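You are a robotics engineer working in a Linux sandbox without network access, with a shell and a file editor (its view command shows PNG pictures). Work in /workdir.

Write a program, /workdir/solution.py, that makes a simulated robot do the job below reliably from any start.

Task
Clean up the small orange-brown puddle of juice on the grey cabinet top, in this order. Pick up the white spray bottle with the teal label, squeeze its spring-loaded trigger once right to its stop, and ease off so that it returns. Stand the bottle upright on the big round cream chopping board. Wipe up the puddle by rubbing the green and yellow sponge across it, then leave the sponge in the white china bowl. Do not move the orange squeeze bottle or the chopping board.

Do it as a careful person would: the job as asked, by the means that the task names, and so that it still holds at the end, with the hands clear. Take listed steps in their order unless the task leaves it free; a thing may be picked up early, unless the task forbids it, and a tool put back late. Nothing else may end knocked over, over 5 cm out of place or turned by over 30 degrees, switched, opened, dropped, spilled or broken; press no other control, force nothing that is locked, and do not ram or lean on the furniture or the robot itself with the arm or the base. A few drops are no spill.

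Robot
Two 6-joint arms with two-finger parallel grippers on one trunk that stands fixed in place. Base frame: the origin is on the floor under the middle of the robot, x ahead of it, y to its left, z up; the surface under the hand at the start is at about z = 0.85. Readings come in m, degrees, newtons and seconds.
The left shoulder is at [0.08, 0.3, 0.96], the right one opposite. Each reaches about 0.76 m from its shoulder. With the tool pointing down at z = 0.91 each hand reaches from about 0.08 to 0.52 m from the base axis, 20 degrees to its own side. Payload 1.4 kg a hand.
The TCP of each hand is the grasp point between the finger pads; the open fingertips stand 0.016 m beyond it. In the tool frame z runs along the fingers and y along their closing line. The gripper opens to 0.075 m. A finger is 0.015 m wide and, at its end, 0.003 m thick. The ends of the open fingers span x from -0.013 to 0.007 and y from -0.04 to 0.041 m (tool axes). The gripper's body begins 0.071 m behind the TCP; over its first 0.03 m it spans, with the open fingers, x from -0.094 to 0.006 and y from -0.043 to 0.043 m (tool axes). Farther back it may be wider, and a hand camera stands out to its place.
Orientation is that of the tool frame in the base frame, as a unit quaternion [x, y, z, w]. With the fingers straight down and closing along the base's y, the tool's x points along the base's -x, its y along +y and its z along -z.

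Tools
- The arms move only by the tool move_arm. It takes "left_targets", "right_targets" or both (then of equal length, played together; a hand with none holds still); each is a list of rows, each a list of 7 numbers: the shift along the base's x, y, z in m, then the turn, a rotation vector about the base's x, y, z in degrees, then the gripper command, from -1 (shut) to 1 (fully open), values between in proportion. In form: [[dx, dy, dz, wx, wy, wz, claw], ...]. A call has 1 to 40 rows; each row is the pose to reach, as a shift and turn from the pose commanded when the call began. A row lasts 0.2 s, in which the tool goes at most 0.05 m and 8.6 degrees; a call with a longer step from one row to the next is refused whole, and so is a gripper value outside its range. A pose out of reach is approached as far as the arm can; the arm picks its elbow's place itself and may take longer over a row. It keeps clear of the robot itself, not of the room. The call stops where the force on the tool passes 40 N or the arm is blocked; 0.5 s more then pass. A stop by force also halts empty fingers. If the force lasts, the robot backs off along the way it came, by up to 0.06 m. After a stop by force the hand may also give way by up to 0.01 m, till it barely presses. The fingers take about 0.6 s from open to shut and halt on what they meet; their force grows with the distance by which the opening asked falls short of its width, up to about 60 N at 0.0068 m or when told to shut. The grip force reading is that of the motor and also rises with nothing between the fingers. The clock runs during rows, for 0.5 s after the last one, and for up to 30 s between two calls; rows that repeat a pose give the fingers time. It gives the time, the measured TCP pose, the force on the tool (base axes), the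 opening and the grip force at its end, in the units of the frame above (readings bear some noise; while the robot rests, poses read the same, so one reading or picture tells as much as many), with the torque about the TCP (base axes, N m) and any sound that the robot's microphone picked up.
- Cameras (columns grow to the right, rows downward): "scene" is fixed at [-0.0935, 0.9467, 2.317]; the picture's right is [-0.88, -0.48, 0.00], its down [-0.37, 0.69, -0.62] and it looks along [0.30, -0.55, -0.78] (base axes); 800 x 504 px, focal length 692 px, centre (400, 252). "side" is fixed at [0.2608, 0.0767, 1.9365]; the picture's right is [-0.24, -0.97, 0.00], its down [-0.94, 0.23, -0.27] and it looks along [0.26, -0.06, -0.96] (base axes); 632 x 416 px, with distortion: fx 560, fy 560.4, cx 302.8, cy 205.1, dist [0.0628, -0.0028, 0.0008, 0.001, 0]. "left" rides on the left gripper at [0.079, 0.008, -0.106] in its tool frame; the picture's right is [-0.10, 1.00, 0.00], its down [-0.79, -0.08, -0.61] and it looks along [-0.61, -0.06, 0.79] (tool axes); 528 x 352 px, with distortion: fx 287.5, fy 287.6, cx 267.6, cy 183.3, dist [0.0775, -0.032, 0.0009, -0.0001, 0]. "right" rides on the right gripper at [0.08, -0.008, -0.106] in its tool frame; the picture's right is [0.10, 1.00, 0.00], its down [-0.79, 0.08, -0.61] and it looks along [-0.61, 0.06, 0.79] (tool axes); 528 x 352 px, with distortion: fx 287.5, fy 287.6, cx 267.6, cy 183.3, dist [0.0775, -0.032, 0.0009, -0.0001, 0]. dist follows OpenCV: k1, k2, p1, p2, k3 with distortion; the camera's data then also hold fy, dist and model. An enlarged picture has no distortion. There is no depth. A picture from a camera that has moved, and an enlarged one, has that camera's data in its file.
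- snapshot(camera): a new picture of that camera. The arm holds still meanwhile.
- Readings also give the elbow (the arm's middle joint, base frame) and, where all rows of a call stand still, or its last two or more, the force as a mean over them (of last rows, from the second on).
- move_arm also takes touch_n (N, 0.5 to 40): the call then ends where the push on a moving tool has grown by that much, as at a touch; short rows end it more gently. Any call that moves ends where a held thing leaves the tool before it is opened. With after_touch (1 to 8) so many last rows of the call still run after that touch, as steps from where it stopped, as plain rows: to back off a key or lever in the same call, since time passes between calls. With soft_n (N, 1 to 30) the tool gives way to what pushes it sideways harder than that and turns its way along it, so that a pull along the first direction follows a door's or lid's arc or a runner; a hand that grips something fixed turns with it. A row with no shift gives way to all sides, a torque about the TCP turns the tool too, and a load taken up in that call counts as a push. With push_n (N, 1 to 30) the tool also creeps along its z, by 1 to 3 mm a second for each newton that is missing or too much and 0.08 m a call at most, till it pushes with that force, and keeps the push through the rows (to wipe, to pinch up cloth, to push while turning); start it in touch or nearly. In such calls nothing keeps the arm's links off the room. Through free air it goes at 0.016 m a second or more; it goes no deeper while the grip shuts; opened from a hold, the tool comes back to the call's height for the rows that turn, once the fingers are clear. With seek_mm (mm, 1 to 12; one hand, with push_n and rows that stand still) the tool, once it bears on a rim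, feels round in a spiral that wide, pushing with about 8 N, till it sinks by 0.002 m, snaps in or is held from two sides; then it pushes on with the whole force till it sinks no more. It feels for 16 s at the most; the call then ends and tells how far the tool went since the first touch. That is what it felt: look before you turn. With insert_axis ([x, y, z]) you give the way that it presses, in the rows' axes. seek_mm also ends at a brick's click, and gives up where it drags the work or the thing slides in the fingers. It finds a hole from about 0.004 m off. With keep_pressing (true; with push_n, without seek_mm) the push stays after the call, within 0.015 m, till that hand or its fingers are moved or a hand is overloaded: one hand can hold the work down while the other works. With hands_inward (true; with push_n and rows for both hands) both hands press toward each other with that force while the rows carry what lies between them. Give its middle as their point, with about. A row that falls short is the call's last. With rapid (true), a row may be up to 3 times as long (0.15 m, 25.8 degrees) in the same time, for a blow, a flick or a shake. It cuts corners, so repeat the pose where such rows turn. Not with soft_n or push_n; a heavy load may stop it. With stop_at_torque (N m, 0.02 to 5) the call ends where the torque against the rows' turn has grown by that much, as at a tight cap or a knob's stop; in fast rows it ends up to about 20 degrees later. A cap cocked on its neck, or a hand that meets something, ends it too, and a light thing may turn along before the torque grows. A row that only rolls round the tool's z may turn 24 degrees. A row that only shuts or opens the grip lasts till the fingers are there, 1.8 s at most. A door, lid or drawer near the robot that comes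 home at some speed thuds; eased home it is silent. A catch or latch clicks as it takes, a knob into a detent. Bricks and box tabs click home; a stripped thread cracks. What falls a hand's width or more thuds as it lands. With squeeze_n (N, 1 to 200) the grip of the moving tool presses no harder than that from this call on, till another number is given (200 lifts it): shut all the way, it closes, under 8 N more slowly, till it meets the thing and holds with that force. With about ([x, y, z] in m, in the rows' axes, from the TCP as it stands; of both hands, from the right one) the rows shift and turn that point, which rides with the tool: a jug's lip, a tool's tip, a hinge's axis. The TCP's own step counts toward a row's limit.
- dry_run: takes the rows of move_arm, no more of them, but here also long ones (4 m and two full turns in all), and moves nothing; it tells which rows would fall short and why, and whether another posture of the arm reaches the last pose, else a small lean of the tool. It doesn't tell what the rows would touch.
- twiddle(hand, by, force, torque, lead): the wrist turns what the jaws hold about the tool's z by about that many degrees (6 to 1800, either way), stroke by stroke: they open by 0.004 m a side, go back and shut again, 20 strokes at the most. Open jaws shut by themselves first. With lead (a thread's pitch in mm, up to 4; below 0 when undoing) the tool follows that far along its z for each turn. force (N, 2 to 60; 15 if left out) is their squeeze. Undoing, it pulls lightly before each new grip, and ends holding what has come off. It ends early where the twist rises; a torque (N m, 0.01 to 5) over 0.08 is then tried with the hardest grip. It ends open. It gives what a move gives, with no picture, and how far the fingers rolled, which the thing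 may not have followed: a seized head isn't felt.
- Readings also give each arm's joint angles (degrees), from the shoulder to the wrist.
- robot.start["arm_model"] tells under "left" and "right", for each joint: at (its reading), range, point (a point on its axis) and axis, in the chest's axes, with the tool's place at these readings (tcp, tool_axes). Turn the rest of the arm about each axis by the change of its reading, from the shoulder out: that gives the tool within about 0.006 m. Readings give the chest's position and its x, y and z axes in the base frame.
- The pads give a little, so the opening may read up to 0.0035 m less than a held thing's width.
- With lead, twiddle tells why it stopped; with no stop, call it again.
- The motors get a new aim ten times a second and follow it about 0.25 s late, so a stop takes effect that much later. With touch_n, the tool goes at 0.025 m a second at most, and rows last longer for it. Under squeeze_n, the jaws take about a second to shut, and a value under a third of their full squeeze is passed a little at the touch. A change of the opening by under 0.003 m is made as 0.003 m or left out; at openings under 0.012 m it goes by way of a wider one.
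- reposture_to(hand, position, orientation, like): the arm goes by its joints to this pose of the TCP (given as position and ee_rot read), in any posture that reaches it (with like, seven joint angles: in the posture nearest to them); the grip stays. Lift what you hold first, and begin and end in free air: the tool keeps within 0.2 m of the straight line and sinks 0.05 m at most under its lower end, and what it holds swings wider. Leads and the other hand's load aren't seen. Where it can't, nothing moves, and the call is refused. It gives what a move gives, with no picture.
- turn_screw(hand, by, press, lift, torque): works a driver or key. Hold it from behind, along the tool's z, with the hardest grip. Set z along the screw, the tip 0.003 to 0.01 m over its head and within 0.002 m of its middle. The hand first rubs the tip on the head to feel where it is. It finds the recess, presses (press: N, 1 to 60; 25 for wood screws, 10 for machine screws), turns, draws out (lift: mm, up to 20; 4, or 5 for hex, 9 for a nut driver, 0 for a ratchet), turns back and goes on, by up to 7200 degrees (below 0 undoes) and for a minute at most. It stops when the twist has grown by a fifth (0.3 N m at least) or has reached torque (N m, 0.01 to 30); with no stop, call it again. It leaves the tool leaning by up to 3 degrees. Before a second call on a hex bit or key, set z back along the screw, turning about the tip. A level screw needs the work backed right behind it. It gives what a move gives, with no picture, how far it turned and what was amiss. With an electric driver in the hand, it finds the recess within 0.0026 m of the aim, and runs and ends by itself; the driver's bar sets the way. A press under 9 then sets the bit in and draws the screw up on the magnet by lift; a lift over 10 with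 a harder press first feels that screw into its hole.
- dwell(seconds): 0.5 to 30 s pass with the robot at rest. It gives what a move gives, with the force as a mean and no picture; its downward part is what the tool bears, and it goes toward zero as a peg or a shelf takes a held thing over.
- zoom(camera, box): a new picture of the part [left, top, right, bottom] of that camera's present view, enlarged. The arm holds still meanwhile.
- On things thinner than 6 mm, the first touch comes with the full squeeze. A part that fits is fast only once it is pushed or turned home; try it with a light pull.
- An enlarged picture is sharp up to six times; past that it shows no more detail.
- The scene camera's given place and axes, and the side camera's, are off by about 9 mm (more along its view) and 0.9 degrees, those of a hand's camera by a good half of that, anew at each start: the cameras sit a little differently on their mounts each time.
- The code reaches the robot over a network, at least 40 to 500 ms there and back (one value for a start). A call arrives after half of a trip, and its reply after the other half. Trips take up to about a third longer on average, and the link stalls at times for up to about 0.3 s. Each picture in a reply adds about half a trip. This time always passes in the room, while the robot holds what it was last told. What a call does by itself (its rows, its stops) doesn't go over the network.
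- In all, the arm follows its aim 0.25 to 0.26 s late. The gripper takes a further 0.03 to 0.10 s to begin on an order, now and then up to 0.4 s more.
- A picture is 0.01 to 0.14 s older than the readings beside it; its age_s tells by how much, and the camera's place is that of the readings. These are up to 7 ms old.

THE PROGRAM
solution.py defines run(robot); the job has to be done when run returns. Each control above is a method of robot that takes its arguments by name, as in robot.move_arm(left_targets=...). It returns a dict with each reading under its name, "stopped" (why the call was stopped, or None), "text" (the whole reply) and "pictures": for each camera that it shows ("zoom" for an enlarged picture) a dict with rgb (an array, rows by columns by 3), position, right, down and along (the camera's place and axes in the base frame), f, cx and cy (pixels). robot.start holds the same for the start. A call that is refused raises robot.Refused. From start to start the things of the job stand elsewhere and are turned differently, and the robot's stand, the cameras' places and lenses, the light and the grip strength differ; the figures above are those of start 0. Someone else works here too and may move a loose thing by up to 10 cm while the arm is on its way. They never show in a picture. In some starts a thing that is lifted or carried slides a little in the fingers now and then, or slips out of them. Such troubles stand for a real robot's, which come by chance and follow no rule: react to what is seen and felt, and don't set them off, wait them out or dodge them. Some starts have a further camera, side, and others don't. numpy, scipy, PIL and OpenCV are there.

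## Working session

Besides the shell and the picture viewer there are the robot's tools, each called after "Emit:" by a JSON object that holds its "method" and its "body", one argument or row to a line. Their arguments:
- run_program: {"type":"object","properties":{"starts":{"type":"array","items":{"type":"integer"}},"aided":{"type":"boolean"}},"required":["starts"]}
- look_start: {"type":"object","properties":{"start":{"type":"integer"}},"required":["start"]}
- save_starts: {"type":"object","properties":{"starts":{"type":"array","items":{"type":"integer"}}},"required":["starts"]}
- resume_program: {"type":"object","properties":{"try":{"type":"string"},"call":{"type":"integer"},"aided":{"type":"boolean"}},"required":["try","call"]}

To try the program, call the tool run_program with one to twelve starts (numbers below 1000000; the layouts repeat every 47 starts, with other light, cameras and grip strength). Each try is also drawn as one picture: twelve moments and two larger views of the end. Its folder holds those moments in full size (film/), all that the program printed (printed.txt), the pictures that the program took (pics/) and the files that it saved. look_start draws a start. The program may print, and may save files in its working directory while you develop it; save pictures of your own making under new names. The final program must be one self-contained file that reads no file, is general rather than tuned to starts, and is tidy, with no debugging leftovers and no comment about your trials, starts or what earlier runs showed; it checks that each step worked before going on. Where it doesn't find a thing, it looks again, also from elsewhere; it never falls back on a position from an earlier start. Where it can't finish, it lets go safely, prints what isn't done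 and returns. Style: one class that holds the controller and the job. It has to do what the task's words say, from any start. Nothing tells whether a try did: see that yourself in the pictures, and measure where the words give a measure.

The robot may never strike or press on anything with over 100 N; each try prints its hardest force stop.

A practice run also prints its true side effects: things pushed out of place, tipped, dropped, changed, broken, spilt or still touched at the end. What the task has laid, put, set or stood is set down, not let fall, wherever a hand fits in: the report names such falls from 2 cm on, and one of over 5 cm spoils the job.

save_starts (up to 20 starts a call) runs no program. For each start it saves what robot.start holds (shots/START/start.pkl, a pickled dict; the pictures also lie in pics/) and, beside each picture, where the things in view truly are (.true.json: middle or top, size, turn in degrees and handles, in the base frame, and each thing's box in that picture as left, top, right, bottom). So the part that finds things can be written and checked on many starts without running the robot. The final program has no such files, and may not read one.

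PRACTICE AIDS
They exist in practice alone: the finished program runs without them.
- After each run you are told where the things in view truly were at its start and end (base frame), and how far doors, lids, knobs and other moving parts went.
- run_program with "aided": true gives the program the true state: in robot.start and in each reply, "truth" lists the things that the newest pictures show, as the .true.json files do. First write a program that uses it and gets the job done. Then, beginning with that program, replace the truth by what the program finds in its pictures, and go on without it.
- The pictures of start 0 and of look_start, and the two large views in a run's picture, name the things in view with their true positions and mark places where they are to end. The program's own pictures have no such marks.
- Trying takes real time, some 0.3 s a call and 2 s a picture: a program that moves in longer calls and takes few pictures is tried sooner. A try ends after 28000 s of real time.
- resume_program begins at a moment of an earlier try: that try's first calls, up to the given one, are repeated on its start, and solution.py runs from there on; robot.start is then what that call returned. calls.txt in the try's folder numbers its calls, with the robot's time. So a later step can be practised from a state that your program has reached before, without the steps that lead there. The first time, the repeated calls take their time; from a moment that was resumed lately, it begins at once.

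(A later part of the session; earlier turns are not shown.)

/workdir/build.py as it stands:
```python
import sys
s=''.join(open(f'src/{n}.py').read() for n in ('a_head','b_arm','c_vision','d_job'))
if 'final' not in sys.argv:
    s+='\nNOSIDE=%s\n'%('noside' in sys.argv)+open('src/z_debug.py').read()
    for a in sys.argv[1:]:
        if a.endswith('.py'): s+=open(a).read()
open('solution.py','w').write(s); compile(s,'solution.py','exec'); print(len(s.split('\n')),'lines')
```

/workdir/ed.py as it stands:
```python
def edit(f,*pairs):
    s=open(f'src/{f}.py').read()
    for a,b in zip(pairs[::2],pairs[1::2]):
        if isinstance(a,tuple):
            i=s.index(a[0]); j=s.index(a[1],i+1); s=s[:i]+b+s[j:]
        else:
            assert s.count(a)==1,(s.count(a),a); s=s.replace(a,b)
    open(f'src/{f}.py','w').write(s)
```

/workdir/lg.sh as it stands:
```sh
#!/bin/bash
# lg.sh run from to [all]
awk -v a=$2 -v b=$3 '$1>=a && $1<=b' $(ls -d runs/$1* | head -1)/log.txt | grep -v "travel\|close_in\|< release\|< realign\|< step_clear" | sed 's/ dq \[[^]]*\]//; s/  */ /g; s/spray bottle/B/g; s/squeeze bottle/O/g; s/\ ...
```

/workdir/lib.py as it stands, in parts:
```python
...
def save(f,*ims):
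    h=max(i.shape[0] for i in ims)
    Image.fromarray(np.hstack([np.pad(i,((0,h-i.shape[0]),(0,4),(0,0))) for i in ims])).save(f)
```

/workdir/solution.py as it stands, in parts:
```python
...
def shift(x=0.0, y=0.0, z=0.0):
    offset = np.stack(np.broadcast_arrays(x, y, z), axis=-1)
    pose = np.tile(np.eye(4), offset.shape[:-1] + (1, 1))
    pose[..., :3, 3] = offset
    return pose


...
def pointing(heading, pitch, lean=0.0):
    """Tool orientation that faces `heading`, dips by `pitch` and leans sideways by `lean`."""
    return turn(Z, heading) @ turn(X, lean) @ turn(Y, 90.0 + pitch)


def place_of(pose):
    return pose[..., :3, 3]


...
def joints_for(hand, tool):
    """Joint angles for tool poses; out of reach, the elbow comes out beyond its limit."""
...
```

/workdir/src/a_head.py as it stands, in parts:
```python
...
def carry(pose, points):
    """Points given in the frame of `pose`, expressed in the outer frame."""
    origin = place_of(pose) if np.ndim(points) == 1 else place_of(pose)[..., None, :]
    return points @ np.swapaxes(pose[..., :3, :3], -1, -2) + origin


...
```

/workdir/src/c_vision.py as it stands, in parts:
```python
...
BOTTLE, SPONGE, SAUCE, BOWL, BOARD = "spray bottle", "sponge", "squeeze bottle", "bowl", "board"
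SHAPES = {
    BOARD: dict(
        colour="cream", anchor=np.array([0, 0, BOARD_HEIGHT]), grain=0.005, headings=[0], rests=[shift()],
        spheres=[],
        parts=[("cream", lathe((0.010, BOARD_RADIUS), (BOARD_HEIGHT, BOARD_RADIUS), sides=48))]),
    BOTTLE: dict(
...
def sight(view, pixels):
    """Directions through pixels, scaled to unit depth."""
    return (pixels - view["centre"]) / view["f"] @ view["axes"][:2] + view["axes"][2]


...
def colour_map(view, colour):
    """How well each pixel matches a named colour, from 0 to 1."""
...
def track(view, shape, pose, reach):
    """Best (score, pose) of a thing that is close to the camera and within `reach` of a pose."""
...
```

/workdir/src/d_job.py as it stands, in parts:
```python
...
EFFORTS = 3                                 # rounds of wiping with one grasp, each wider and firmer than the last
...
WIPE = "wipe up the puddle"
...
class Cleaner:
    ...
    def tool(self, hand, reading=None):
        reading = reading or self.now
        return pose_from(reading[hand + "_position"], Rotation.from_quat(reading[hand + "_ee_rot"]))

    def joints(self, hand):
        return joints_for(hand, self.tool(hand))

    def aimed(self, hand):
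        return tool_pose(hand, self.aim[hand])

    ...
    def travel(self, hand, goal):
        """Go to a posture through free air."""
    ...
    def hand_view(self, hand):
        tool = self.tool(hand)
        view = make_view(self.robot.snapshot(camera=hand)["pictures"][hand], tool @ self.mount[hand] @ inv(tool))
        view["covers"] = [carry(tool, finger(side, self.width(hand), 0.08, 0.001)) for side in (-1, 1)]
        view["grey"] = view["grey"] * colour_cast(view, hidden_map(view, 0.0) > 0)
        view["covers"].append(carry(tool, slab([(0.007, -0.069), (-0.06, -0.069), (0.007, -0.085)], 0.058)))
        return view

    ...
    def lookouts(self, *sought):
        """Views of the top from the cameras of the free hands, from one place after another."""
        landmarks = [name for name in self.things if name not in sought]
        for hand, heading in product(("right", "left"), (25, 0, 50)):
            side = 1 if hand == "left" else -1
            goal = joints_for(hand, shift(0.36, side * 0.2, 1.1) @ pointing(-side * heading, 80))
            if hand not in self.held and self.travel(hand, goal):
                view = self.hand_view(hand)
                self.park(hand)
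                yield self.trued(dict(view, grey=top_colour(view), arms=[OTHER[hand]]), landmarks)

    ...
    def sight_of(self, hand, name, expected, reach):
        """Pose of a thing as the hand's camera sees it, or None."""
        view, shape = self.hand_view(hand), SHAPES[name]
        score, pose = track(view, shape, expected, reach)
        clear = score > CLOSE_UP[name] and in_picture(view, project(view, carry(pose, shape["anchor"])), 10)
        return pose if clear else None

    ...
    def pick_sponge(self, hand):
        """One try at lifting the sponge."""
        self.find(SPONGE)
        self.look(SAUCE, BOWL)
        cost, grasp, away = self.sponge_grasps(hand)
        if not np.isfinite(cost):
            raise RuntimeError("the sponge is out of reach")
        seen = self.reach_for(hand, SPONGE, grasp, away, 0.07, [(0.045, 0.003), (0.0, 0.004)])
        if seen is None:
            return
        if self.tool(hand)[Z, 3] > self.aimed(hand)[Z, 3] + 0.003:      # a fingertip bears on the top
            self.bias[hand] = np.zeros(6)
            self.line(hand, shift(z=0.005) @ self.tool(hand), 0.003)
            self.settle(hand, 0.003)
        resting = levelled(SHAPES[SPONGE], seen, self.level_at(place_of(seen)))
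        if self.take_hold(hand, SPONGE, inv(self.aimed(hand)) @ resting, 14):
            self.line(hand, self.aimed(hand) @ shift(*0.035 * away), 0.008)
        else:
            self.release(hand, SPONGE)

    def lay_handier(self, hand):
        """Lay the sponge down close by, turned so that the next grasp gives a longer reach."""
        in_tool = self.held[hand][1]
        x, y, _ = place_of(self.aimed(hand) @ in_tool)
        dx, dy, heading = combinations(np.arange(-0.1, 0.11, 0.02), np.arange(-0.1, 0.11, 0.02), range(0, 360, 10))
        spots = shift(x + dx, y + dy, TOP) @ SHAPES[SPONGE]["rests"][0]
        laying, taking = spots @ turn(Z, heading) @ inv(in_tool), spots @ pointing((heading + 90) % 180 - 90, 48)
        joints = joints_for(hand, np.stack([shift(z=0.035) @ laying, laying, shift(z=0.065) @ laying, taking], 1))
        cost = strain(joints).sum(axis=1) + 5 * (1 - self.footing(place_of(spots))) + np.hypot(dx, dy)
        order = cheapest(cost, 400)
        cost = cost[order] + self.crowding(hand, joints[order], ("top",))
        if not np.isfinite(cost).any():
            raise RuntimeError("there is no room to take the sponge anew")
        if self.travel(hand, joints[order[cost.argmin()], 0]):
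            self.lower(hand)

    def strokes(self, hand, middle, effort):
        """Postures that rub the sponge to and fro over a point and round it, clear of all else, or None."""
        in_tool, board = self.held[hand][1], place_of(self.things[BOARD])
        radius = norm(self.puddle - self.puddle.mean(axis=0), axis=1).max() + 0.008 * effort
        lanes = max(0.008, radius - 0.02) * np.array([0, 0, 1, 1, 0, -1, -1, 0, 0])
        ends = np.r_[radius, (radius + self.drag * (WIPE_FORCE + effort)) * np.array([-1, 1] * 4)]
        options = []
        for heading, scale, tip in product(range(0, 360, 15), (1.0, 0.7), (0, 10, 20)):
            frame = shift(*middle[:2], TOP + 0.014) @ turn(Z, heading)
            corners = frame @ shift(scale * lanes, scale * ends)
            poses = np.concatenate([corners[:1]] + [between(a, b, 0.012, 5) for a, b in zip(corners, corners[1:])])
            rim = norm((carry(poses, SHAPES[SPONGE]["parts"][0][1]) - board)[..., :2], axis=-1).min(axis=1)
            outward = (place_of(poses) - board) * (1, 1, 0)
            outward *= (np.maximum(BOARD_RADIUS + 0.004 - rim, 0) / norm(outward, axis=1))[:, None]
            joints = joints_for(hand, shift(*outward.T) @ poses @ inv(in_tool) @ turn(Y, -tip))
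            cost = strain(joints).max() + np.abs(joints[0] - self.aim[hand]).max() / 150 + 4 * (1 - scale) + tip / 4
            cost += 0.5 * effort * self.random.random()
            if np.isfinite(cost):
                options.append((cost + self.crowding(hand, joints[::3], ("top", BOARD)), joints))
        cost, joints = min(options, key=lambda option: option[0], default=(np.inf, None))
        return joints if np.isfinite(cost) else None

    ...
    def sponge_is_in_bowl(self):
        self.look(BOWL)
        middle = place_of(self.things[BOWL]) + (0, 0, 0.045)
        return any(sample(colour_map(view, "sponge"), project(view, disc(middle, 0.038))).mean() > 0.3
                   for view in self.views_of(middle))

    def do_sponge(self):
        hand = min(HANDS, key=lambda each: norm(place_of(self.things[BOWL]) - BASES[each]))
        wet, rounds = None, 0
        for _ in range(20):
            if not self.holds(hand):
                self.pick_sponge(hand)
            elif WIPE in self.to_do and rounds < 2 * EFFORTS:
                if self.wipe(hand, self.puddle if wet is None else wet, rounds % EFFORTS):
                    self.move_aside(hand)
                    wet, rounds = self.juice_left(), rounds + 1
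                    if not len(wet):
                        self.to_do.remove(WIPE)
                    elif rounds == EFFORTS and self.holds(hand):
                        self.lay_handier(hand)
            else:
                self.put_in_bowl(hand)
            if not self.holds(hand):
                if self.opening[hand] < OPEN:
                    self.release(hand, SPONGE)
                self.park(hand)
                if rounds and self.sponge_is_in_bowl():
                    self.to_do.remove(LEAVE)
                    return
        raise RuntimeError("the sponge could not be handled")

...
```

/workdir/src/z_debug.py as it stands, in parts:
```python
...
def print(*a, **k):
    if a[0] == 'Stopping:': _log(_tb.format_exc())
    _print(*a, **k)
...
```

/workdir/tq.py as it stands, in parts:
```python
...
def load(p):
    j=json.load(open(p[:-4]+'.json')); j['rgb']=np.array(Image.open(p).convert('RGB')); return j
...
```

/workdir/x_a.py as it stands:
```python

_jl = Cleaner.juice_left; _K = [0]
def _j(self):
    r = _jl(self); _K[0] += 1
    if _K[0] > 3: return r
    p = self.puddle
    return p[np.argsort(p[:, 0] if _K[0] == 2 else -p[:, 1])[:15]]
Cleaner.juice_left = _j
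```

View /workdir/v/b.png

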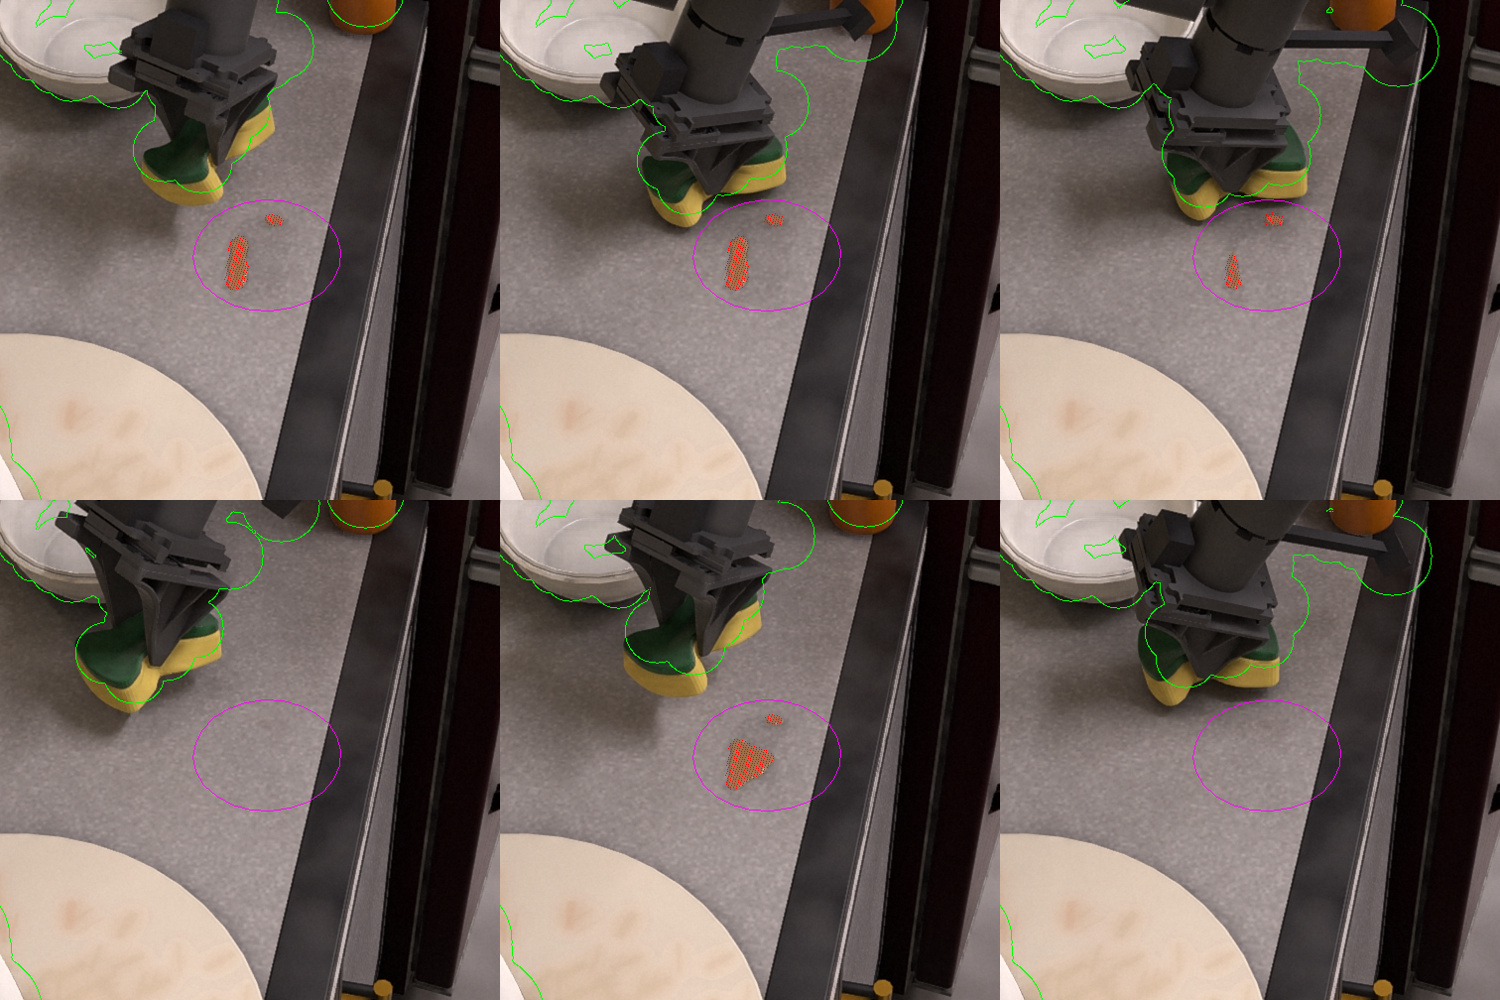

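```bash
cd /workdir && ./lg.sh 057_start181 58 87 | grep -v "route gaps\|spot" | cut -c1-140; python - <<'E'
from PIL import Image
import glob
d='runs/057_start181/'
fs=[f for f in sorted(glob.glob(d+'fit_*.png')) if 58<int(f[-7:-4])<=87][-6:]
W=Image.new('RGB',(3*528,2*352))
for i,f in enumerate(fs[:6]):
    W.paste(Image.open(f).convert('RGB'),((i%3)*528,(i//3)*352))
W.save('v/b.png'); print(fs)
E
```

```text
 58 track .96
 58 < sight_of right sponge = <.4934 -.2537 .8761 o 71 2 -3> TRUE [.488, -.248, .867] yaw 68 top .883 
 59 . 107.1 r 6 <.4879 -.2486 .9287 t 71 64 -9> e [1 1 0] F7 lag4 w .0751 .1 
 60 track .22
 60 < sight_of right sponge = None TRUE [.488, -.248, .867] yaw 68 top .883 
 61 . 108.8 r 4 <.4852 -.2626 .9341 t 60 67 -6> e [1 1 3] F3 lag4 w .0751 .1 
 61 < pick_sponge = None 
 62 . 112.5 r 15 <.2957 -.2248 1.0613 t 18 27 -0> e [ 0 -1 2] F4 lag1 w .0751 .0 
 62 > pick_sponge right
 64 < sponge_grasps right = (1.859,<.0000 .0000 .0080 t -0 62 -6>,[-.469 0 -.883]) 
 65 . 116.9 r 15 <.4814 -.2700 .9246 t 60 72 -6> e [0 1 4] F1 lag4 w .0751 .0 
 67 track .95
 67 < sight_of right sponge = <.4921 -.2536 .8755 o 71 2 -2> TRUE [.488, -.248, .867] yaw 68 top .883 
 68 . 119.7 r 7 <.4868 -.2493 .9288 t 71 64 -9> e [1 0 1] F8 lag3 w .0751 .1 
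 69 track .93
 69 < sight_of right sponge = <.4964 -.2525 .8762 o 71 1 -3> TRUE [.488, -.248, .867] yaw 68 top .883 
 70 . 120.7 r 1 <.4926 -.2498 .9326 t 71 63 -10> e [ 3 -1 4] F2 lag3 w .0751 .1 
 71 . 121.8 r 2 <.4905 -.2486 .9301 t 71 63 -9> e [1 0 1] F1 lag7 w .0751 .1 
 72 track .83
 72 < sight_of right sponge = <.4981 -.2480 .8707 o 67 -0 -1> TRUE [.488, -.248, .867] yaw 68 top .883 
 73 . 123.0 r 2 <.4915 -.2482 .9250 t 67 62 -7> e [ 0 0 -1] F2 lag5 w .0751 .0 
 74 track .93
 74 < sight_of right sponge = <.4960 -.2533 .8744 o 70 1 -2> TRUE [.488, -.248, .867] yaw 68 top .883 
 75 . 125.1 r 6 <.4950 -.2516 .8814 t 70 63 -8> e [-2 -1 0] F3 lag6 w .0751 .0 
 76 track .78
 76 < sight_of right sponge = <.4880 -.2344 .8601 o 69 -7 -3> TRUE [.488, -.248, .867] yaw 68 top .882 
 77 . 126.9 r 4 <.4905 -.2461 .8779 t 67 57 -10> e [ 3 -11 10] F8 lag14 w .0748 .0 
 78 . 127.9 r 2 <.4900 -.2460 .8765 t 66 56 -10> e [ 3 -11 8] F12 lag28 w .0748 .1 
 79 . 128.9 r 2 <.4899 -.2452 .8759 t 66 56 -10> e [ 3 -10 8] F14 lag34 w .0748 .0 
 80 . 129.9 r 2 <.4899 -.2447 .8755 t 67 56 -10> e [ 3 -10 7] F17 lag40 w .0748 .0 
 81 track .84
 81 < sight_of right sponge = <.4910 -.2472 .8716 o 71 1 -4> TRUE [.488, -.248, .867] yaw 68 top .883 
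 82 . 131.6 r 4 <.4920 -.2395 .8774 t 71 63 -11> e [3 1 4] F11 lag26 w .0748 .1 
 83 . 132.7 r 2 <.4920 -.2398 .8773 t 71 63 -11> e [3 1 3] F10 lag31 w .0748 .1 
 84 . 133.7 r 2 <.4918 -.2399 .8769 t 71 63 -11> e [3 1 3] F11 lag35 w .0748 .1 
 85 . 134.7 r 2 <.4917 -.2399 .8766 t 71 63 -11> e [3 1 3] F12 lag36 w .0748 .1 
 86 track .93
 86 < sight_of right sponge = <.4918 -.2472 .8716 o 71 1 -4> TRUE [.488, -.248, .867] yaw 68 top .883 
 86 > realign [-.003 .018 .002]
 87 . 138.4 r 2 <.4813 -.2358 .8731 t 71 62 -8> e [-8 5 -1] F12 lag27 w .0473 8.6 
 87 < take_hold right sponge = True 
['runs/057_start181/fit_069.png', 'runs/057_start181/fit_072.png', 'runs/057_start181/fit_074.png', 'runs/057_start181/fit_076.png', 'runs/057_start181/fit_081.png', 'runs/057_start181/fit_086.png']
```

View /workdir/v/b.png

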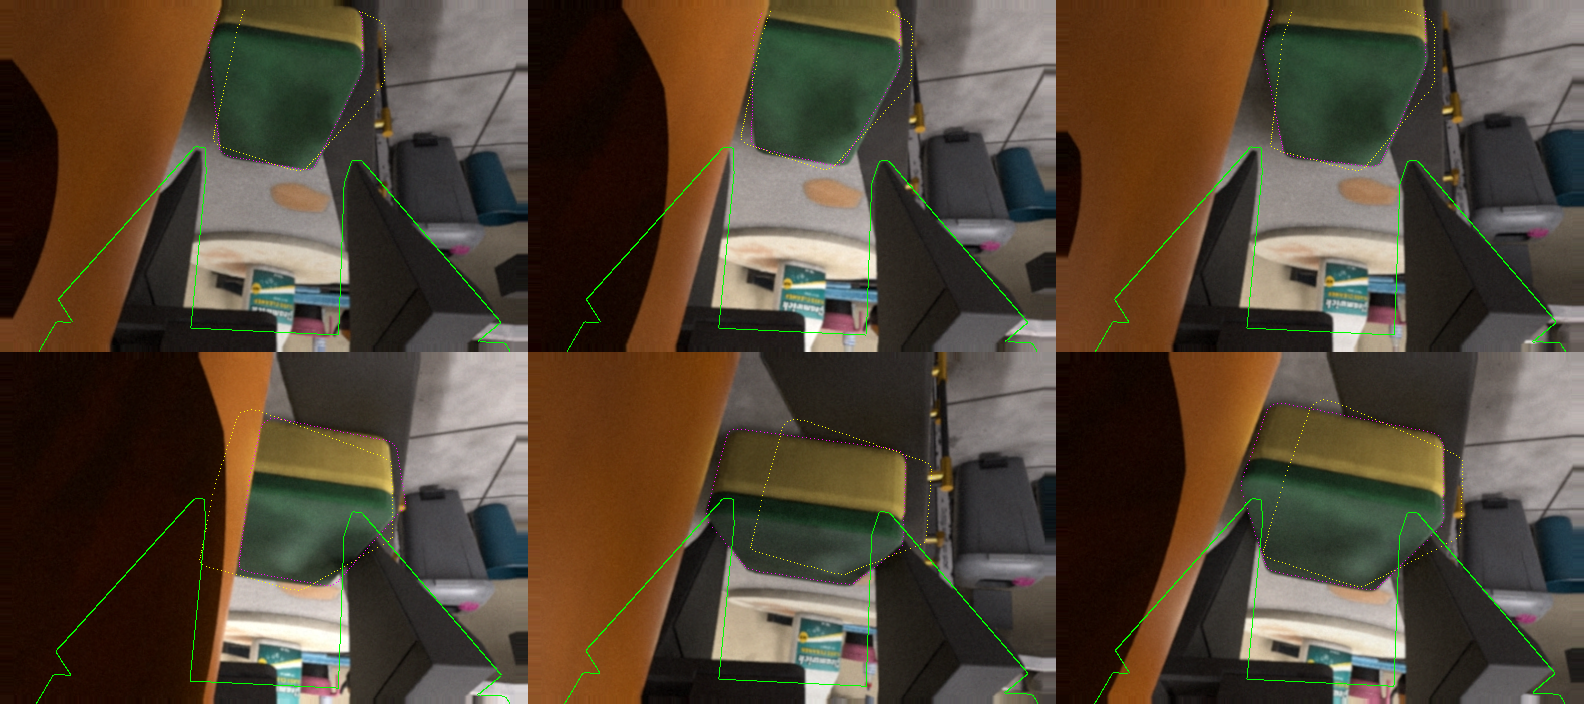

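```bash
cd /workdir && grep -n "^def " src/c_vision.py | tr '\n' ';'; echo; sed -n '/^def make_view/,/^def project/p;/^def colour_map/,/^def hidden_share/p' src/c_vision.py; sed -n '/^def outline/,/^def finger_shift/p' src/c_vision.py | head -190
```

```text
3:def circle(radius, count):;8:def lathe(*rings, sides=24, power=1.0):;14:def disc(middle, radius):;19:def slab(profile, half_width):;24:def pad(half_length, half_width, half_height, corner):;31:def finger(side, opening, length, margin=0.0):;87:def levelled(shape, pose, level):;94:def spheres_of(name, pose):;101:def make_view(picture, correction):;116:def depth(view, points):;120:def project(view, points):;125:def sight(view, pixels):;130:def on_level(view, pixels, height):;135:def in_picture(view, pixels, border=0):;139:def sample(image, pixels, order=1):;143:def surface_grid(xs, ys, step):;148:def top_colour(view):;161:def colour_cast(view, neutral):;168:def colour_map(view, colour):;194:def fill_hull(image, pixels, value):;199:def hidden_map(view, distance):;211:def hidden_share(view, middle, radius):;217:def paint(view, parts, pose, size, corner=0.0, scale=1.0):;226:def slide(view, shape, poses, reach):;267:def outline(view, shape, pose):;293:def edge_offsets(image, pixels, normals, reach, unit):;305:def fit_outline(view, shape, pose, spread):;339:def best_fit(view, shape, guesses, spread):;350:def search(view, shape, level, near=None):;374:def track(view, shape, pose, reach):;385:def finger_shift(view):;404:def juice_on_top(view, grid):;411:def juice_patches(view, board):;
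def make_view(picture, correction):
    """A picture without lens distortion, with its pinhole camera moved by the pose `correction`."""
    rgb, f = np.ascontiguousarray(picture["rgb"]), float(picture["f"])
    centre = np.array([picture["cx"], picture["cy"]]) - 0.5
    if picture.get("dist") is not None:
        lens = np.array([[f, 0, centre[0]], [0, picture.get("fy", f), centre[1]], [0, 0, 1]])
        square = np.array([[f, 0, centre[0]], [0, f, centre[1]], [0, 0, 1]])
        maps = cv2.initUndistortRectifyMap(lens, np.asarray(picture["dist"], float), None, square,
                                           rgb.shape[1::-1], cv2.CV_32FC1)
        rgb = cv2.remap(rgb, *maps, cv2.INTER_LINEAR, borderMode=cv2.BORDER_REPLICATE)
    axes = np.array([picture["right"], picture["down"], picture["along"]], float) @ correction[:3, :3].T
    return dict(rgb=rgb, f=f, centre=centre, place=carry(correction, np.array(picture["position"], float)),
                axes=axes, grey=np.full(3, 140.0), arms=[], screens=np.zeros((0, 4)), covers=[], maps={})


def depth(view, points):
    return (points - view["place"]) @ view["axes"][2]


def project(view, points):
def colour_map(view, colour):
    """How well each pixel matches a named colour, from 0 to 1."""
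    if colour not in view["maps"]:
        balanced = cv2.GaussianBlur((view["rgb"] / view["grey"]).astype(np.float32), (0, 0), 0.7)
        hue, saturation, value = cv2.split(cv2.cvtColor(balanced, cv2.COLOR_RGB2HSV))
        vivid = saturation * value / (value + 0.06)
        warmth = (balanced[..., 0] - balanced[..., 2]) / (value + 0.06)
        burnt_out = ramp(balanced[..., 0] * view["grey"][0], 230, 250)

        def hues(a, b, c, d):
            return ramp(hue, a, b) * ramp(hue, d, c)

        view["maps"][colour] = {
            "teal": lambda: hues(150, 163, 200, 212) * ramp(vivid, 0.1, 0.34),
            "white": lambda: ramp(value, 0.55, 0.9) * ramp(vivid, 0.3, 0.18),
            "sponge": lambda: np.maximum(hues(34, 40, 100, 110) * ramp(vivid, 0.2, 0.45),
                                         hues(70, 90, 158, 170) * ramp(vivid, 0.055, 0.19)),
            "orange": lambda: hues(8, 14, 36, 42) * ramp(vivid, 0.5, 0.7),
            "juice": lambda: hues(8, 16, 38, 44) * ramp(vivid, 0.06, 0.36) * ramp(value, 0.4, 0.6),
            "grey": lambda: ramp(value, 0.4, 0.6) * ramp(value, 1.5, 1.25) * ramp(vivid, 0.16, 0.08),
            "pale": lambda: ramp(value, 0.75, 1.45) * ramp(vivid, 0.3, 0.15),
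            "cream": lambda: np.maximum(ramp(value, 0.85, 1.45) * ramp(warmth, -0.02, 0.08), burnt_out),
        }[colour]().astype(np.float32)
    return view["maps"][colour]


def fill_hull(image, pixels, value):
    corners = np.round(np.clip(pixels, -4000, 4000) * 8).astype(np.int32)
    cv2.fillConvexPoly(image, cv2.convexHull(corners), int(value), shift=3)


def hidden_map(view, distance):
    """Pixels in which things at this depth are covered by the robot or by other things."""
    hidden = np.zeros(view["rgb"].shape[:2], np.uint8)
    centres, radii = view["screens"][:, :3], view["screens"][:, 3]
    for pixel, z, radius in zip(project(view, centres), depth(view, centres), radii):
        if 3 * radius < z < distance and np.abs(pixel).max() < 1e4:
            cv2.circle(hidden, (int(pixel[0]), int(pixel[1])), int(view["f"] * radius / z), 1, -1)
    for solid in view["covers"]:
        fill_hull(hidden, project(view, solid), 1)
    return hidden


def hidden_share(view, middle, radius):
def outline(view, shape, pose):
    """Points (in the shape's frame) on the visible border of its colour, and their normals in the picture."""
    points, normals, owners = [], [], []
    spacing = max(1.5, 0.6 * shape["grain"] * view["f"] / depth(view, carry(pose, shape["anchor"])))
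    for index, (_, vertices) in enumerate(shape["parts"]):
        pixels = np.clip(project(view, carry(pose, vertices)), -2000, 2000)
        hull = cv2.convexHull(pixels.astype(np.float32), returnPoints=False)[:, 0]
        following = np.roll(hull, -1)
        edges = pixels[following] - pixels[hull]
        lengths = norm(edges, axis=1) + 1e-9
        ends = np.cumsum(lengths)
        along = np.arange(spacing / 2, ends[-1], spacing)
        edge = np.searchsorted(ends, along)
        share = ((ends[edge] - along) / lengths[edge])[:, None]
        points.append(share * vertices[hull[edge]] + (1 - share) * vertices[following[edge]])
        normals.append(edges[edge][:, ::-1] * (1, -1) / lengths[edge, None])
        owners.append(np.full(len(edge), index + 1))
    points, normals, owners = np.vstack(points), np.vstack(normals), np.concatenate(owners)
    pixels = project(view, carry(pose, points))
    drawn = paint(view, shape["parts"], pose, view["rgb"].shape[:2])
    same = np.array([False] + [colour == shape["colour"] for colour, _ in shape["parts"]])
    keep = (in_picture(view, pixels, 10) & (sample(drawn, pixels - 1.5 * normals, 0) == owners)
            & (same[sample(drawn, pixels + 2.5 * normals, 0)] != same[owners]))
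    return points[keep], np.where(same[owners, None], normals, -normals)[keep]


def edge_offsets(image, pixels, normals, reach, unit):
    """How far along each normal the image drops most steeply, and how clear that edge is."""
    offsets = np.linspace(-1, 1, 33) * (reach + 0.5) * unit
    profile = sample(image, pixels[:, None] + offsets[:, None] * normals[:, None])
    span = max(1, round(0.4 * unit / (offsets[1] - offsets[0])))
    offsets = offsets[span:-span]
    drop = np.maximum(profile[:, :-2 * span] - profile[:, 2 * span:], 0)
    peak = (drop * (1 - 0.4 * np.abs(offsets) / offsets[-1])).argmax(axis=1)
    mass = drop ** 2 * (np.abs(np.arange(len(offsets)) - peak[:, None]) <= 2 * span)
    return mass @ offsets / (mass.sum(axis=1) + 1e-9), ramp(drop.max(axis=1), 0.06, 0.3)


def fit_outline(view, shape, pose, spread):
    """Pull the shape's outline onto the colour edges; gives the share that fits and the pose.

    `spread` tells how far the pose may be off: along x, y, z, then about them.
    """
    image, anchor = colour_map(view, shape["colour"]), shape["anchor"]
    spread = np.r_[spread[:3], np.radians(spread[3:])]
    hidden = hidden_map(view, depth(view, carry(pose, anchor)))
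    total, agreed = np.zeros(6), 0.0
    for reach in (4, 3, 2, 1.5, 1, 1, 0.75):
        middle = carry(pose, anchor)
        if depth(view, middle) < 0.05:
            return 0.0, pose
        unit = max(2.0, shape["grain"] * view["f"] / depth(view, middle))
        points, normals = outline(view, shape, pose)
        points = carry(pose, points)
        pixels = project(view, points)
        free = sample(hidden, pixels, 0) == 0
        points, normals, pixels = points[free], normals[free], pixels[free]
        if len(points) < 12:
            return 0.0, pose
        miss, strength = edge_offsets(image, pixels, normals, reach, unit)
        weight = strength / (1 + (miss / (0.4 * reach * unit)) ** 2) ** 2 / (0.6 * unit) ** 2
        moves = list(np.eye(3)) + [np.cross(axis, points - middle) for axis in np.eye(3)]
        slope = np.column_stack([((project(view, points + 1e-5 * move) - pixels) * normals).sum(axis=1) / 1e-5
                                 for move in moves])
        change = np.linalg.solve(slope.T * weight @ slope + np.diag(spread ** -2.0),
                                 slope.T @ (weight * miss) - total / spread ** 2)
        total += change
        pose = pose_from(middle + change[:3], Rotation.from_rotvec(change[3:])) @ shift(*-middle) @ pose
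        agreed = float(np.mean((strength > 0.3) & (np.abs(miss) < 0.5 * unit)))
    return agreed, pose


def best_fit(view, shape, guesses, spread):
    """(score, pose) of the guess that matches the picture best once its outline is fitted."""
    best = 0.0, None
    for guess in guesses:
        agreed, pose = fit_outline(view, shape, guess, spread)
        for score, _, _ in slide(view, shape, [pose], 0.0):
            if (score + agreed) / 2 > best[0]:
                best = (score + agreed) / 2, pose
    return best


def search(view, shape, level, near=None):
    """Best (score, pose) of a thing that rests at this height, anywhere or near a point."""
    spots = surface_grid(*AREA, 0.14).reshape(-1, 3) + (0.07, 0.01, 0) if near is None else [near]
    matches = []
    for rest, spot in product(shape["rests"], spots):
        offset = carry(rest, shape["anchor"])
        anchor = np.r_[spot[:2], level + offset[2]]
        poses = shift(*anchor) @ turn(Z, np.array(shape["headings"])) @ shift(*-offset) @ rest
        for score, pose, pixel in slide(view, shape, poses, 0.1 if near is None else 0.03):
            place = on_level(view, pixel, anchor[2])
            if all(low < value < high for value, (low, high) in zip(place, AREA)):
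                matches.append((score, shift(*place - anchor) @ pose))
    guesses = []
    for _, guess in sorted(matches, key=lambda match: -match[0])[:40]:
        if not any(np.all(np.less(apart(guess, other), (0.02, 25))) for other in guesses):
            guesses.append(guess)
    score, pose = best_fit(view, shape, guesses[:5], [0.02, 0.02, 0.006, 0.5, 0.5, 20])
    if pose is None:
        return score, pose
    pixel, pose = project(view, carry(pose, shape["anchor"])), levelled(shape, pose, level)
    anchor = carry(pose, shape["anchor"])
    return score, shift(*on_level(view, pixel, anchor[2]) - anchor) @ pose


def track(view, shape, pose, reach):
    """Best (score, pose) of a thing that is close to the camera and within `reach` of a pose."""
    anchor, guesses = carry(pose, shape["anchor"]), []
    ray = (anchor - view["place"]) / norm(anchor - view["place"])
    for step in np.array([0.0, -0.6, 0.6]) * reach:
        for _, _, pixel in slide(view, shape, [shift(*step * ray) @ pose], reach):
            place = view["place"] + sight(view, pixel) * depth(view, anchor + step * ray)
            guesses.append(shift(*place - anchor) @ pose)
    return best_fit(view, shape, guesses, [0.02, 0.02, 0.02, 2, 2, 4])


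def finger_shift(view):
```

```bash
cd /workdir && sed -n '/^def sight/,/^def on_level/p' src/c_vision.py && python - <<'E'
exec(open('ed.py').read())
edit('c_vision','''def hidden_share(view''','''def masked(view, colour):
    """The view, told that large patches of this colour may hide what is sought."""
    patches = cv2.dilate((cv2.blur(colour_map(view, colour), (5, 5)) > 0.7).astype(np.uint8), np.ones((21, 21)))
    borders = cv2.findContours(patches, cv2.RETR_EXTERNAL, cv2.CHAIN_APPROX_SIMPLE)[0]
    return dict(view, covers=view["covers"] + [view["place"] + sight(view, border[:, 0]) for border in borders
                                               if cv2.contourArea(border) > 0.03 * patches.size])


def hidden_share(view''')
E
python build.py final && cat > tm.py <<'E'
import glob,pickle,sys,numpy as np
from multiprocessing import Pool
import solution as S
def one(f):
    try: view,col,pose,reach=pickle.load(open(f,'rb'))
    except Exception: return None
    if col!='sponge' or 'covers' not in view: return None
    m=S.masked(view,'orange')
    if len(m['covers'])==len(view['covers']): return f,None
    sh=S.SHAPES[S.SPONGE]
    a=S.track(view,sh,pose,reach); b=S.track(m,sh,pose,reach)
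    d=S.place_of(b[1]-a[1])*1000 if a[1] is not None and b[1] is not None else np.full(3,99.)
    return f,(a[0],b[0],d,None if b[1] is None else S.place_of(b[1]))
if __name__=='__main__':
    fs=[f for f in sorted(glob.glob('runs/*/fit_*.pkl')) if int(f[5:8])>=22]
    R=[r for r in Pool(6).map(one,fs,8) if r]
    print(len(R),'sponge looks;',sum(r[1] is not None for r in R),'with mask')
    for f,r in R:
        if r and (np.abs(r[2]).max()>0.7 or abs(r[0]-r[1])>0.03): print(f[5:-4],'%.2f %.2f'%r[:2],r[2].round(1),r[3].round(4))
E
OMP_NUM_THREADS=1 python tm.py
```

```text
def sight(view, pixels):
    """Directions through pixels, scaled to unit depth."""
    return (pixels - view["centre"]) / view["f"] @ view["axes"][:2] + view["axes"][2]


def on_level(view, pixels, height):
1623 lines
195 sponge looks; 130 with mask
039_start108/fit_057 0.90 0.89 [-0.8  0.1  0.3] [ 0.5265 -0.1691  0.8804]
055_start181/fit_066 0.85 0.91 [-0.4 -2.7  1.7] [ 0.4969 -0.2503  0.8737]
055_start181/fit_068 0.84 0.88 [  0.2 -10.2   5.7] [ 0.4941 -0.2493  0.8702]
056_start181/fit_064 0.82 0.86 [  1.6 -11.7   7.1] [ 0.4928 -0.2487  0.8705]
057_start181/fit_076 0.78 0.85 [  5.  -14.6  10. ] [ 0.493  -0.249   0.8701]
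057_start181/fit_086 0.93 0.92 [ 0.1  0.8 -0.6] [ 0.4919 -0.2464  0.871 ]
```

```bash
cd /workdir && grep "^108 " runs/057_start44/log.txt | cut -c130-600; grep -h "t -\?[0-9]* 6[4-9] .*> e" runs/0{49,50,53}_*/log.txt | grep " 1\.1[0-9]* t" | cut -c1-130 | head -8; python - <<'E'
import solution as S, numpy as np
np.set_printoptions(precision=1,suppress=True)
for x,z,p in [(0.36,1.1,80),(0.41,1.1,68),(0.38,1.06,70),(0.40,1.07,68),(0.42,1.08,66),(0.36,1.07,68)]:
    for h in (25,0,50):
        print(x,z,p,h,S.joints_for('right',S.shift(x,-0.19,z)@S.pointing(h,p)),end=' | ')
    print()
E
sed -i "s/if col!='sponge' or/if col!='teal' or/; s/S.SHAPES\[S.SPONGE\]/S.SHAPES[S.BOTTLE]/" tm.py; OMP_NUM_THREADS=1 python tm.py
```

```text
t hand out of reach, approached as far as the arm can: row 1 (row 1: joint 4 at its end (1 is at the shoulder); short by 0.021 m and 3.0 degrees)', 'stops so far: 2']



 13   . 38.4 r 11 <0.4080 -0.1838 1.1052 t 25 68 -1> e [2 1 1] dq [-0.1 -0.  -0.  -0.5 -0.2 -0.2] F11 lag3 w 0.075 0.1 
 16   . 46.0 r 11 <0.4101 -0.1864 1.1053 t 0 68 4> e [ 2 -2  0] dq [-0.3 -0.3  0.5 -0.8  0.  -0.1] F11 lag2 w 0.075 0.1 
 19   . 53.6 r 11 <0.4130 -0.1804 1.1059 t 49 68 -7> e [2 1 0] dq [ 0.  -0.2  0.5 -1.  -0.1  0.2] F11 lag2 w 0.075 0.0 
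 22   . 61.3 l 11 <0.4076 0.1837 1.1033 t -25 68 1> e [ 2 -1 -1] dq [ 0.1  0.   0.4 -0.6  0.3 -0. ] F8 lag2 w 0.075 0.1 
 10  . 36.7 r 11 <0.4078 -0.1828 1.1050 t 25 68 -1> e [2 2 0] dq [ 0.1  0.2 -0.3 -0.4  0.1  0.3] F10 lag2 w 0.075 0.1 
 13  . 45.0 r 11 <0.4094 -0.1861 1.1058 t -0 68 4> e [ 2 -1  1] dq [-0.2 -0.2  0.1 -0.4  0.3  0.2] F3 lag3 w 0.075 0.1 
 16  . 53.1 r 11 <0.4116 -0.1807 1.1057 t 49 69 -7> e [1 1 0] dq [ 0.1 -0.2  0.4 -0.6  0.1  0.4] F12 lag2 w 0.075 0.0 
 19  . 64.6 l 11 <0.4069 0.1840 1.1040 t -25 68 1> e [ 1  0 -1] dq [ 0.  -0.1  0.3 -0.5  0.2  0.3] F6 lag2 w 0.075 0.1 
0.36 1.1 80 25 [20.3 19.6 51.7 98.8 -0.8 -4.6] | 0.36 1.1 80 0 [19.3 19.5 51.7 99.3  3.3 19. ] | 0.36 1.1 80 50 [ 21.4  19.5  51.7 100.   -4.8 -28.3] | 
0.41 1.1 68 25 [17.  17.8 55.4 84.9 -3.  -7.4] | 0.41 1.1 68 0 [18.5 18.4 54.5 86.1  6.8 17.2] | 0.41 1.1 68 50 [ 15.5  20.2  51.6  89.7 -12.2 -32.5] | 
0.38 1.06 70 25 [18.7  8.4 77.  74.8 -2.2 -5.9] | 0.38 1.06 70 0 [19.9  8.9 76.3 76.   6.7 18.8] | 0.38 1.06 70 50 [ 17.6   9.8  75.   78.1 -10.6 -30.8] | 
0.4 1.07 68 25 [17.5 11.6 71.  75.5 -2.8 -7. ] | 0.4 1.07 68 0 [19.1 12.2 70.3 76.7  7.  17.8] | 0.4 1.07 68 50 [ 16.   13.5  68.3  79.6 -12.1 -32. ] | 
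0.42 1.08 66 25 [16.4 15.2 64.5 76.5 -3.5 -7.9] | 0.42 1.08 66 0 [18.3 15.7 63.7 77.6  7.3 16.8] | 0.42 1.08 66 50 [ 14.6  17.8  60.7  81.6 -13.6 -33. ] | 
0.36 1.07 68 25 [19.8  2.9 81.  74.2 -2.  -4.8] | 0.36 1.07 68 0 [21.6  3.6 80.1 75.7  7.9 20.1] | 0.36 1.07 68 50 [ 18.1   4.4  79.   77.6 -11.4 -30. ] | 
512 sponge looks; 0 with mask
```

```bash
cd /workdir && python - <<'E'
exec(open('ed.py').read())
edit('d_job',
'''shift(0.36, side * 0.2, 1.1) @ pointing(-side * heading, 80)''','''shift(0.39, side * 0.19, 1.07) @ pointing(-side * heading, 69)''',
'''        view, shape = self.hand_view(hand), SHAPES[name]
''','''        view, shape = masked(self.hand_view(hand), SHAPES[SAUCE]["colour"]), SHAPES[name]
''',
'''        if self.tool(hand)[Z, 3] > self.aimed(hand)[Z, 3] + 0.003:      # a fingertip bears on the top
''','''        if self.tool(hand)[Z, 3] > self.command[hand][Z, 3] + 0.012:    # a fingertip bears on the top
''',
'''        """Lay the sponge down close by, turned so that the next grasp gives a longer reach."""''',
'''        """Lay the sponge down close by if there is room, turned so that the next grasp gives a longer reach."""''',
'''        if not np.isfinite(cost).any():
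            raise RuntimeError("there is no room to take the sponge anew")
        if self.travel(hand, joints[order[cost.argmin()], 0]):''','''        if np.isfinite(cost).any() and self.travel(hand, joints[order[cost.argmin()], 0]):''',
'''            rim = norm((carry(poses''','''            poses[:, X, 3] = np.maximum(poses[:, X, 3], self.puddle[:, X].mean() - 0.055)   # short of the front edge
            rim = norm((carry(poses''',
'''        wet, rounds = None, 0
''','''        wet, rounds, wiping = None, 0, True
''',
'''            elif WIPE in self.to_do and rounds < 2 * EFFORTS:
''','''            elif wiping:
''',
'''                    if not len(wet):
''','''                    wiping = len(wet) > 0 and rounds < 2 * EFFORTS
                    if not len(wet):
''',
'''                if rounds and self.sponge_is_in_bowl():''','''                if not wiping and self.sponge_is_in_bowl():''')
E
grep -n "SAUCE: dict" -A2 src/c_vision.py; sed -n '/def pick_sponge/,/def lay_handier/p' src/d_job.py; grep -n "command" src/d_job.py | cut -c1-140
```

```text
65:    SAUCE: dict(
66-        colour="orange", anchor=np.array([0, 0, 0.09]), grain=0.003, headings=[0], rests=[shift()],
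67-        spheres=[(0, 0, z, 0.029) for z in np.linspace(0.028, 0.153, 6)] + [(0, 0, 0.2, 0.012)],
    def pick_sponge(self, hand):
        """One try at lifting the sponge."""
        self.find(SPONGE)
        self.look(SAUCE, BOWL)
        cost, grasp, away = self.sponge_grasps(hand)
        if not np.isfinite(cost):
            raise RuntimeError("the sponge is out of reach")
        seen = self.reach_for(hand, SPONGE, grasp, away, 0.07, [(0.045, 0.003), (0.0, 0.004)])
        if seen is None:
            return
        if self.tool(hand)[Z, 3] > self.command[hand][Z, 3] + 0.012:    # a fingertip bears on the top
            self.bias[hand] = np.zeros(6)
            self.line(hand, shift(z=0.005) @ self.tool(hand), 0.003)
            self.settle(hand, 0.003)
        resting = levelled(SHAPES[SPONGE], seen, self.level_at(place_of(seen)))
        if self.take_hold(hand, SPONGE, inv(self.aimed(hand)) @ resting, 14):
            self.line(hand, self.aimed(hand) @ shift(*0.035 * away), 0.008)
        else:
            self.release(hand, SPONGE)

    def lay_handier(self, hand):
34:        self.command = {hand: self.tool(hand) for hand in HANDS}        # pose the robot was told
81:        start, had_load, resting = self.command[hand], hand in self.held, self.tool(OTHER[hand])
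87:        self.command[hand] = poses[int(short[1]) - 1 if short else -1]
91:            self.command = {hand: self.tool(hand), OTHER[hand]: resting}
109:        poses = [self.command[hand]]
121:        self.aim[hand], self.command[hand] = path[row], tool_pose(hand, path[row])
122:        return self.command_anew(hand, tool_pose(hand, told[row])) and arrived
124:    def command_anew(self, hand, pose):
125:        """Give a loaded hand a nearby pose outright, whatever a stop has left of its command; false if that failed."""
132:        self.command[hand] = self.tool(hand) if self.now["stopped"] else pose
141:        self.send(hand, np.array([self.command[hand]] * STILL_ROWS), **options)
144:        """Let the next commands make up for a part of the present error."""
148:        """Trim the command until the tool is read where it is meant to be."""
158:        """Take the command of a free hand anew from its readings, if a stop has put the two apart."""
160:            self.command[hand] = tool_pose(hand, self.joints(hand) + self.lead[hand])
797:        if self.tool(hand)[Z, 3] > self.command[hand][Z, 3] + 0.012:    # a fingertip bears on the top
```

```bash
cd /workdir && python build.py final && awk 'length>120{print FILENAME": "FNR}' solution.py; python -m pyflakes solution.py 2>&1 | head; (timeout 550 python -u sim.py q 0:47 2>&1 | tail -15); python build.py x_a.py
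```

```text
1623 lines
python3.13: No module named pyflakes
1741 lines
```

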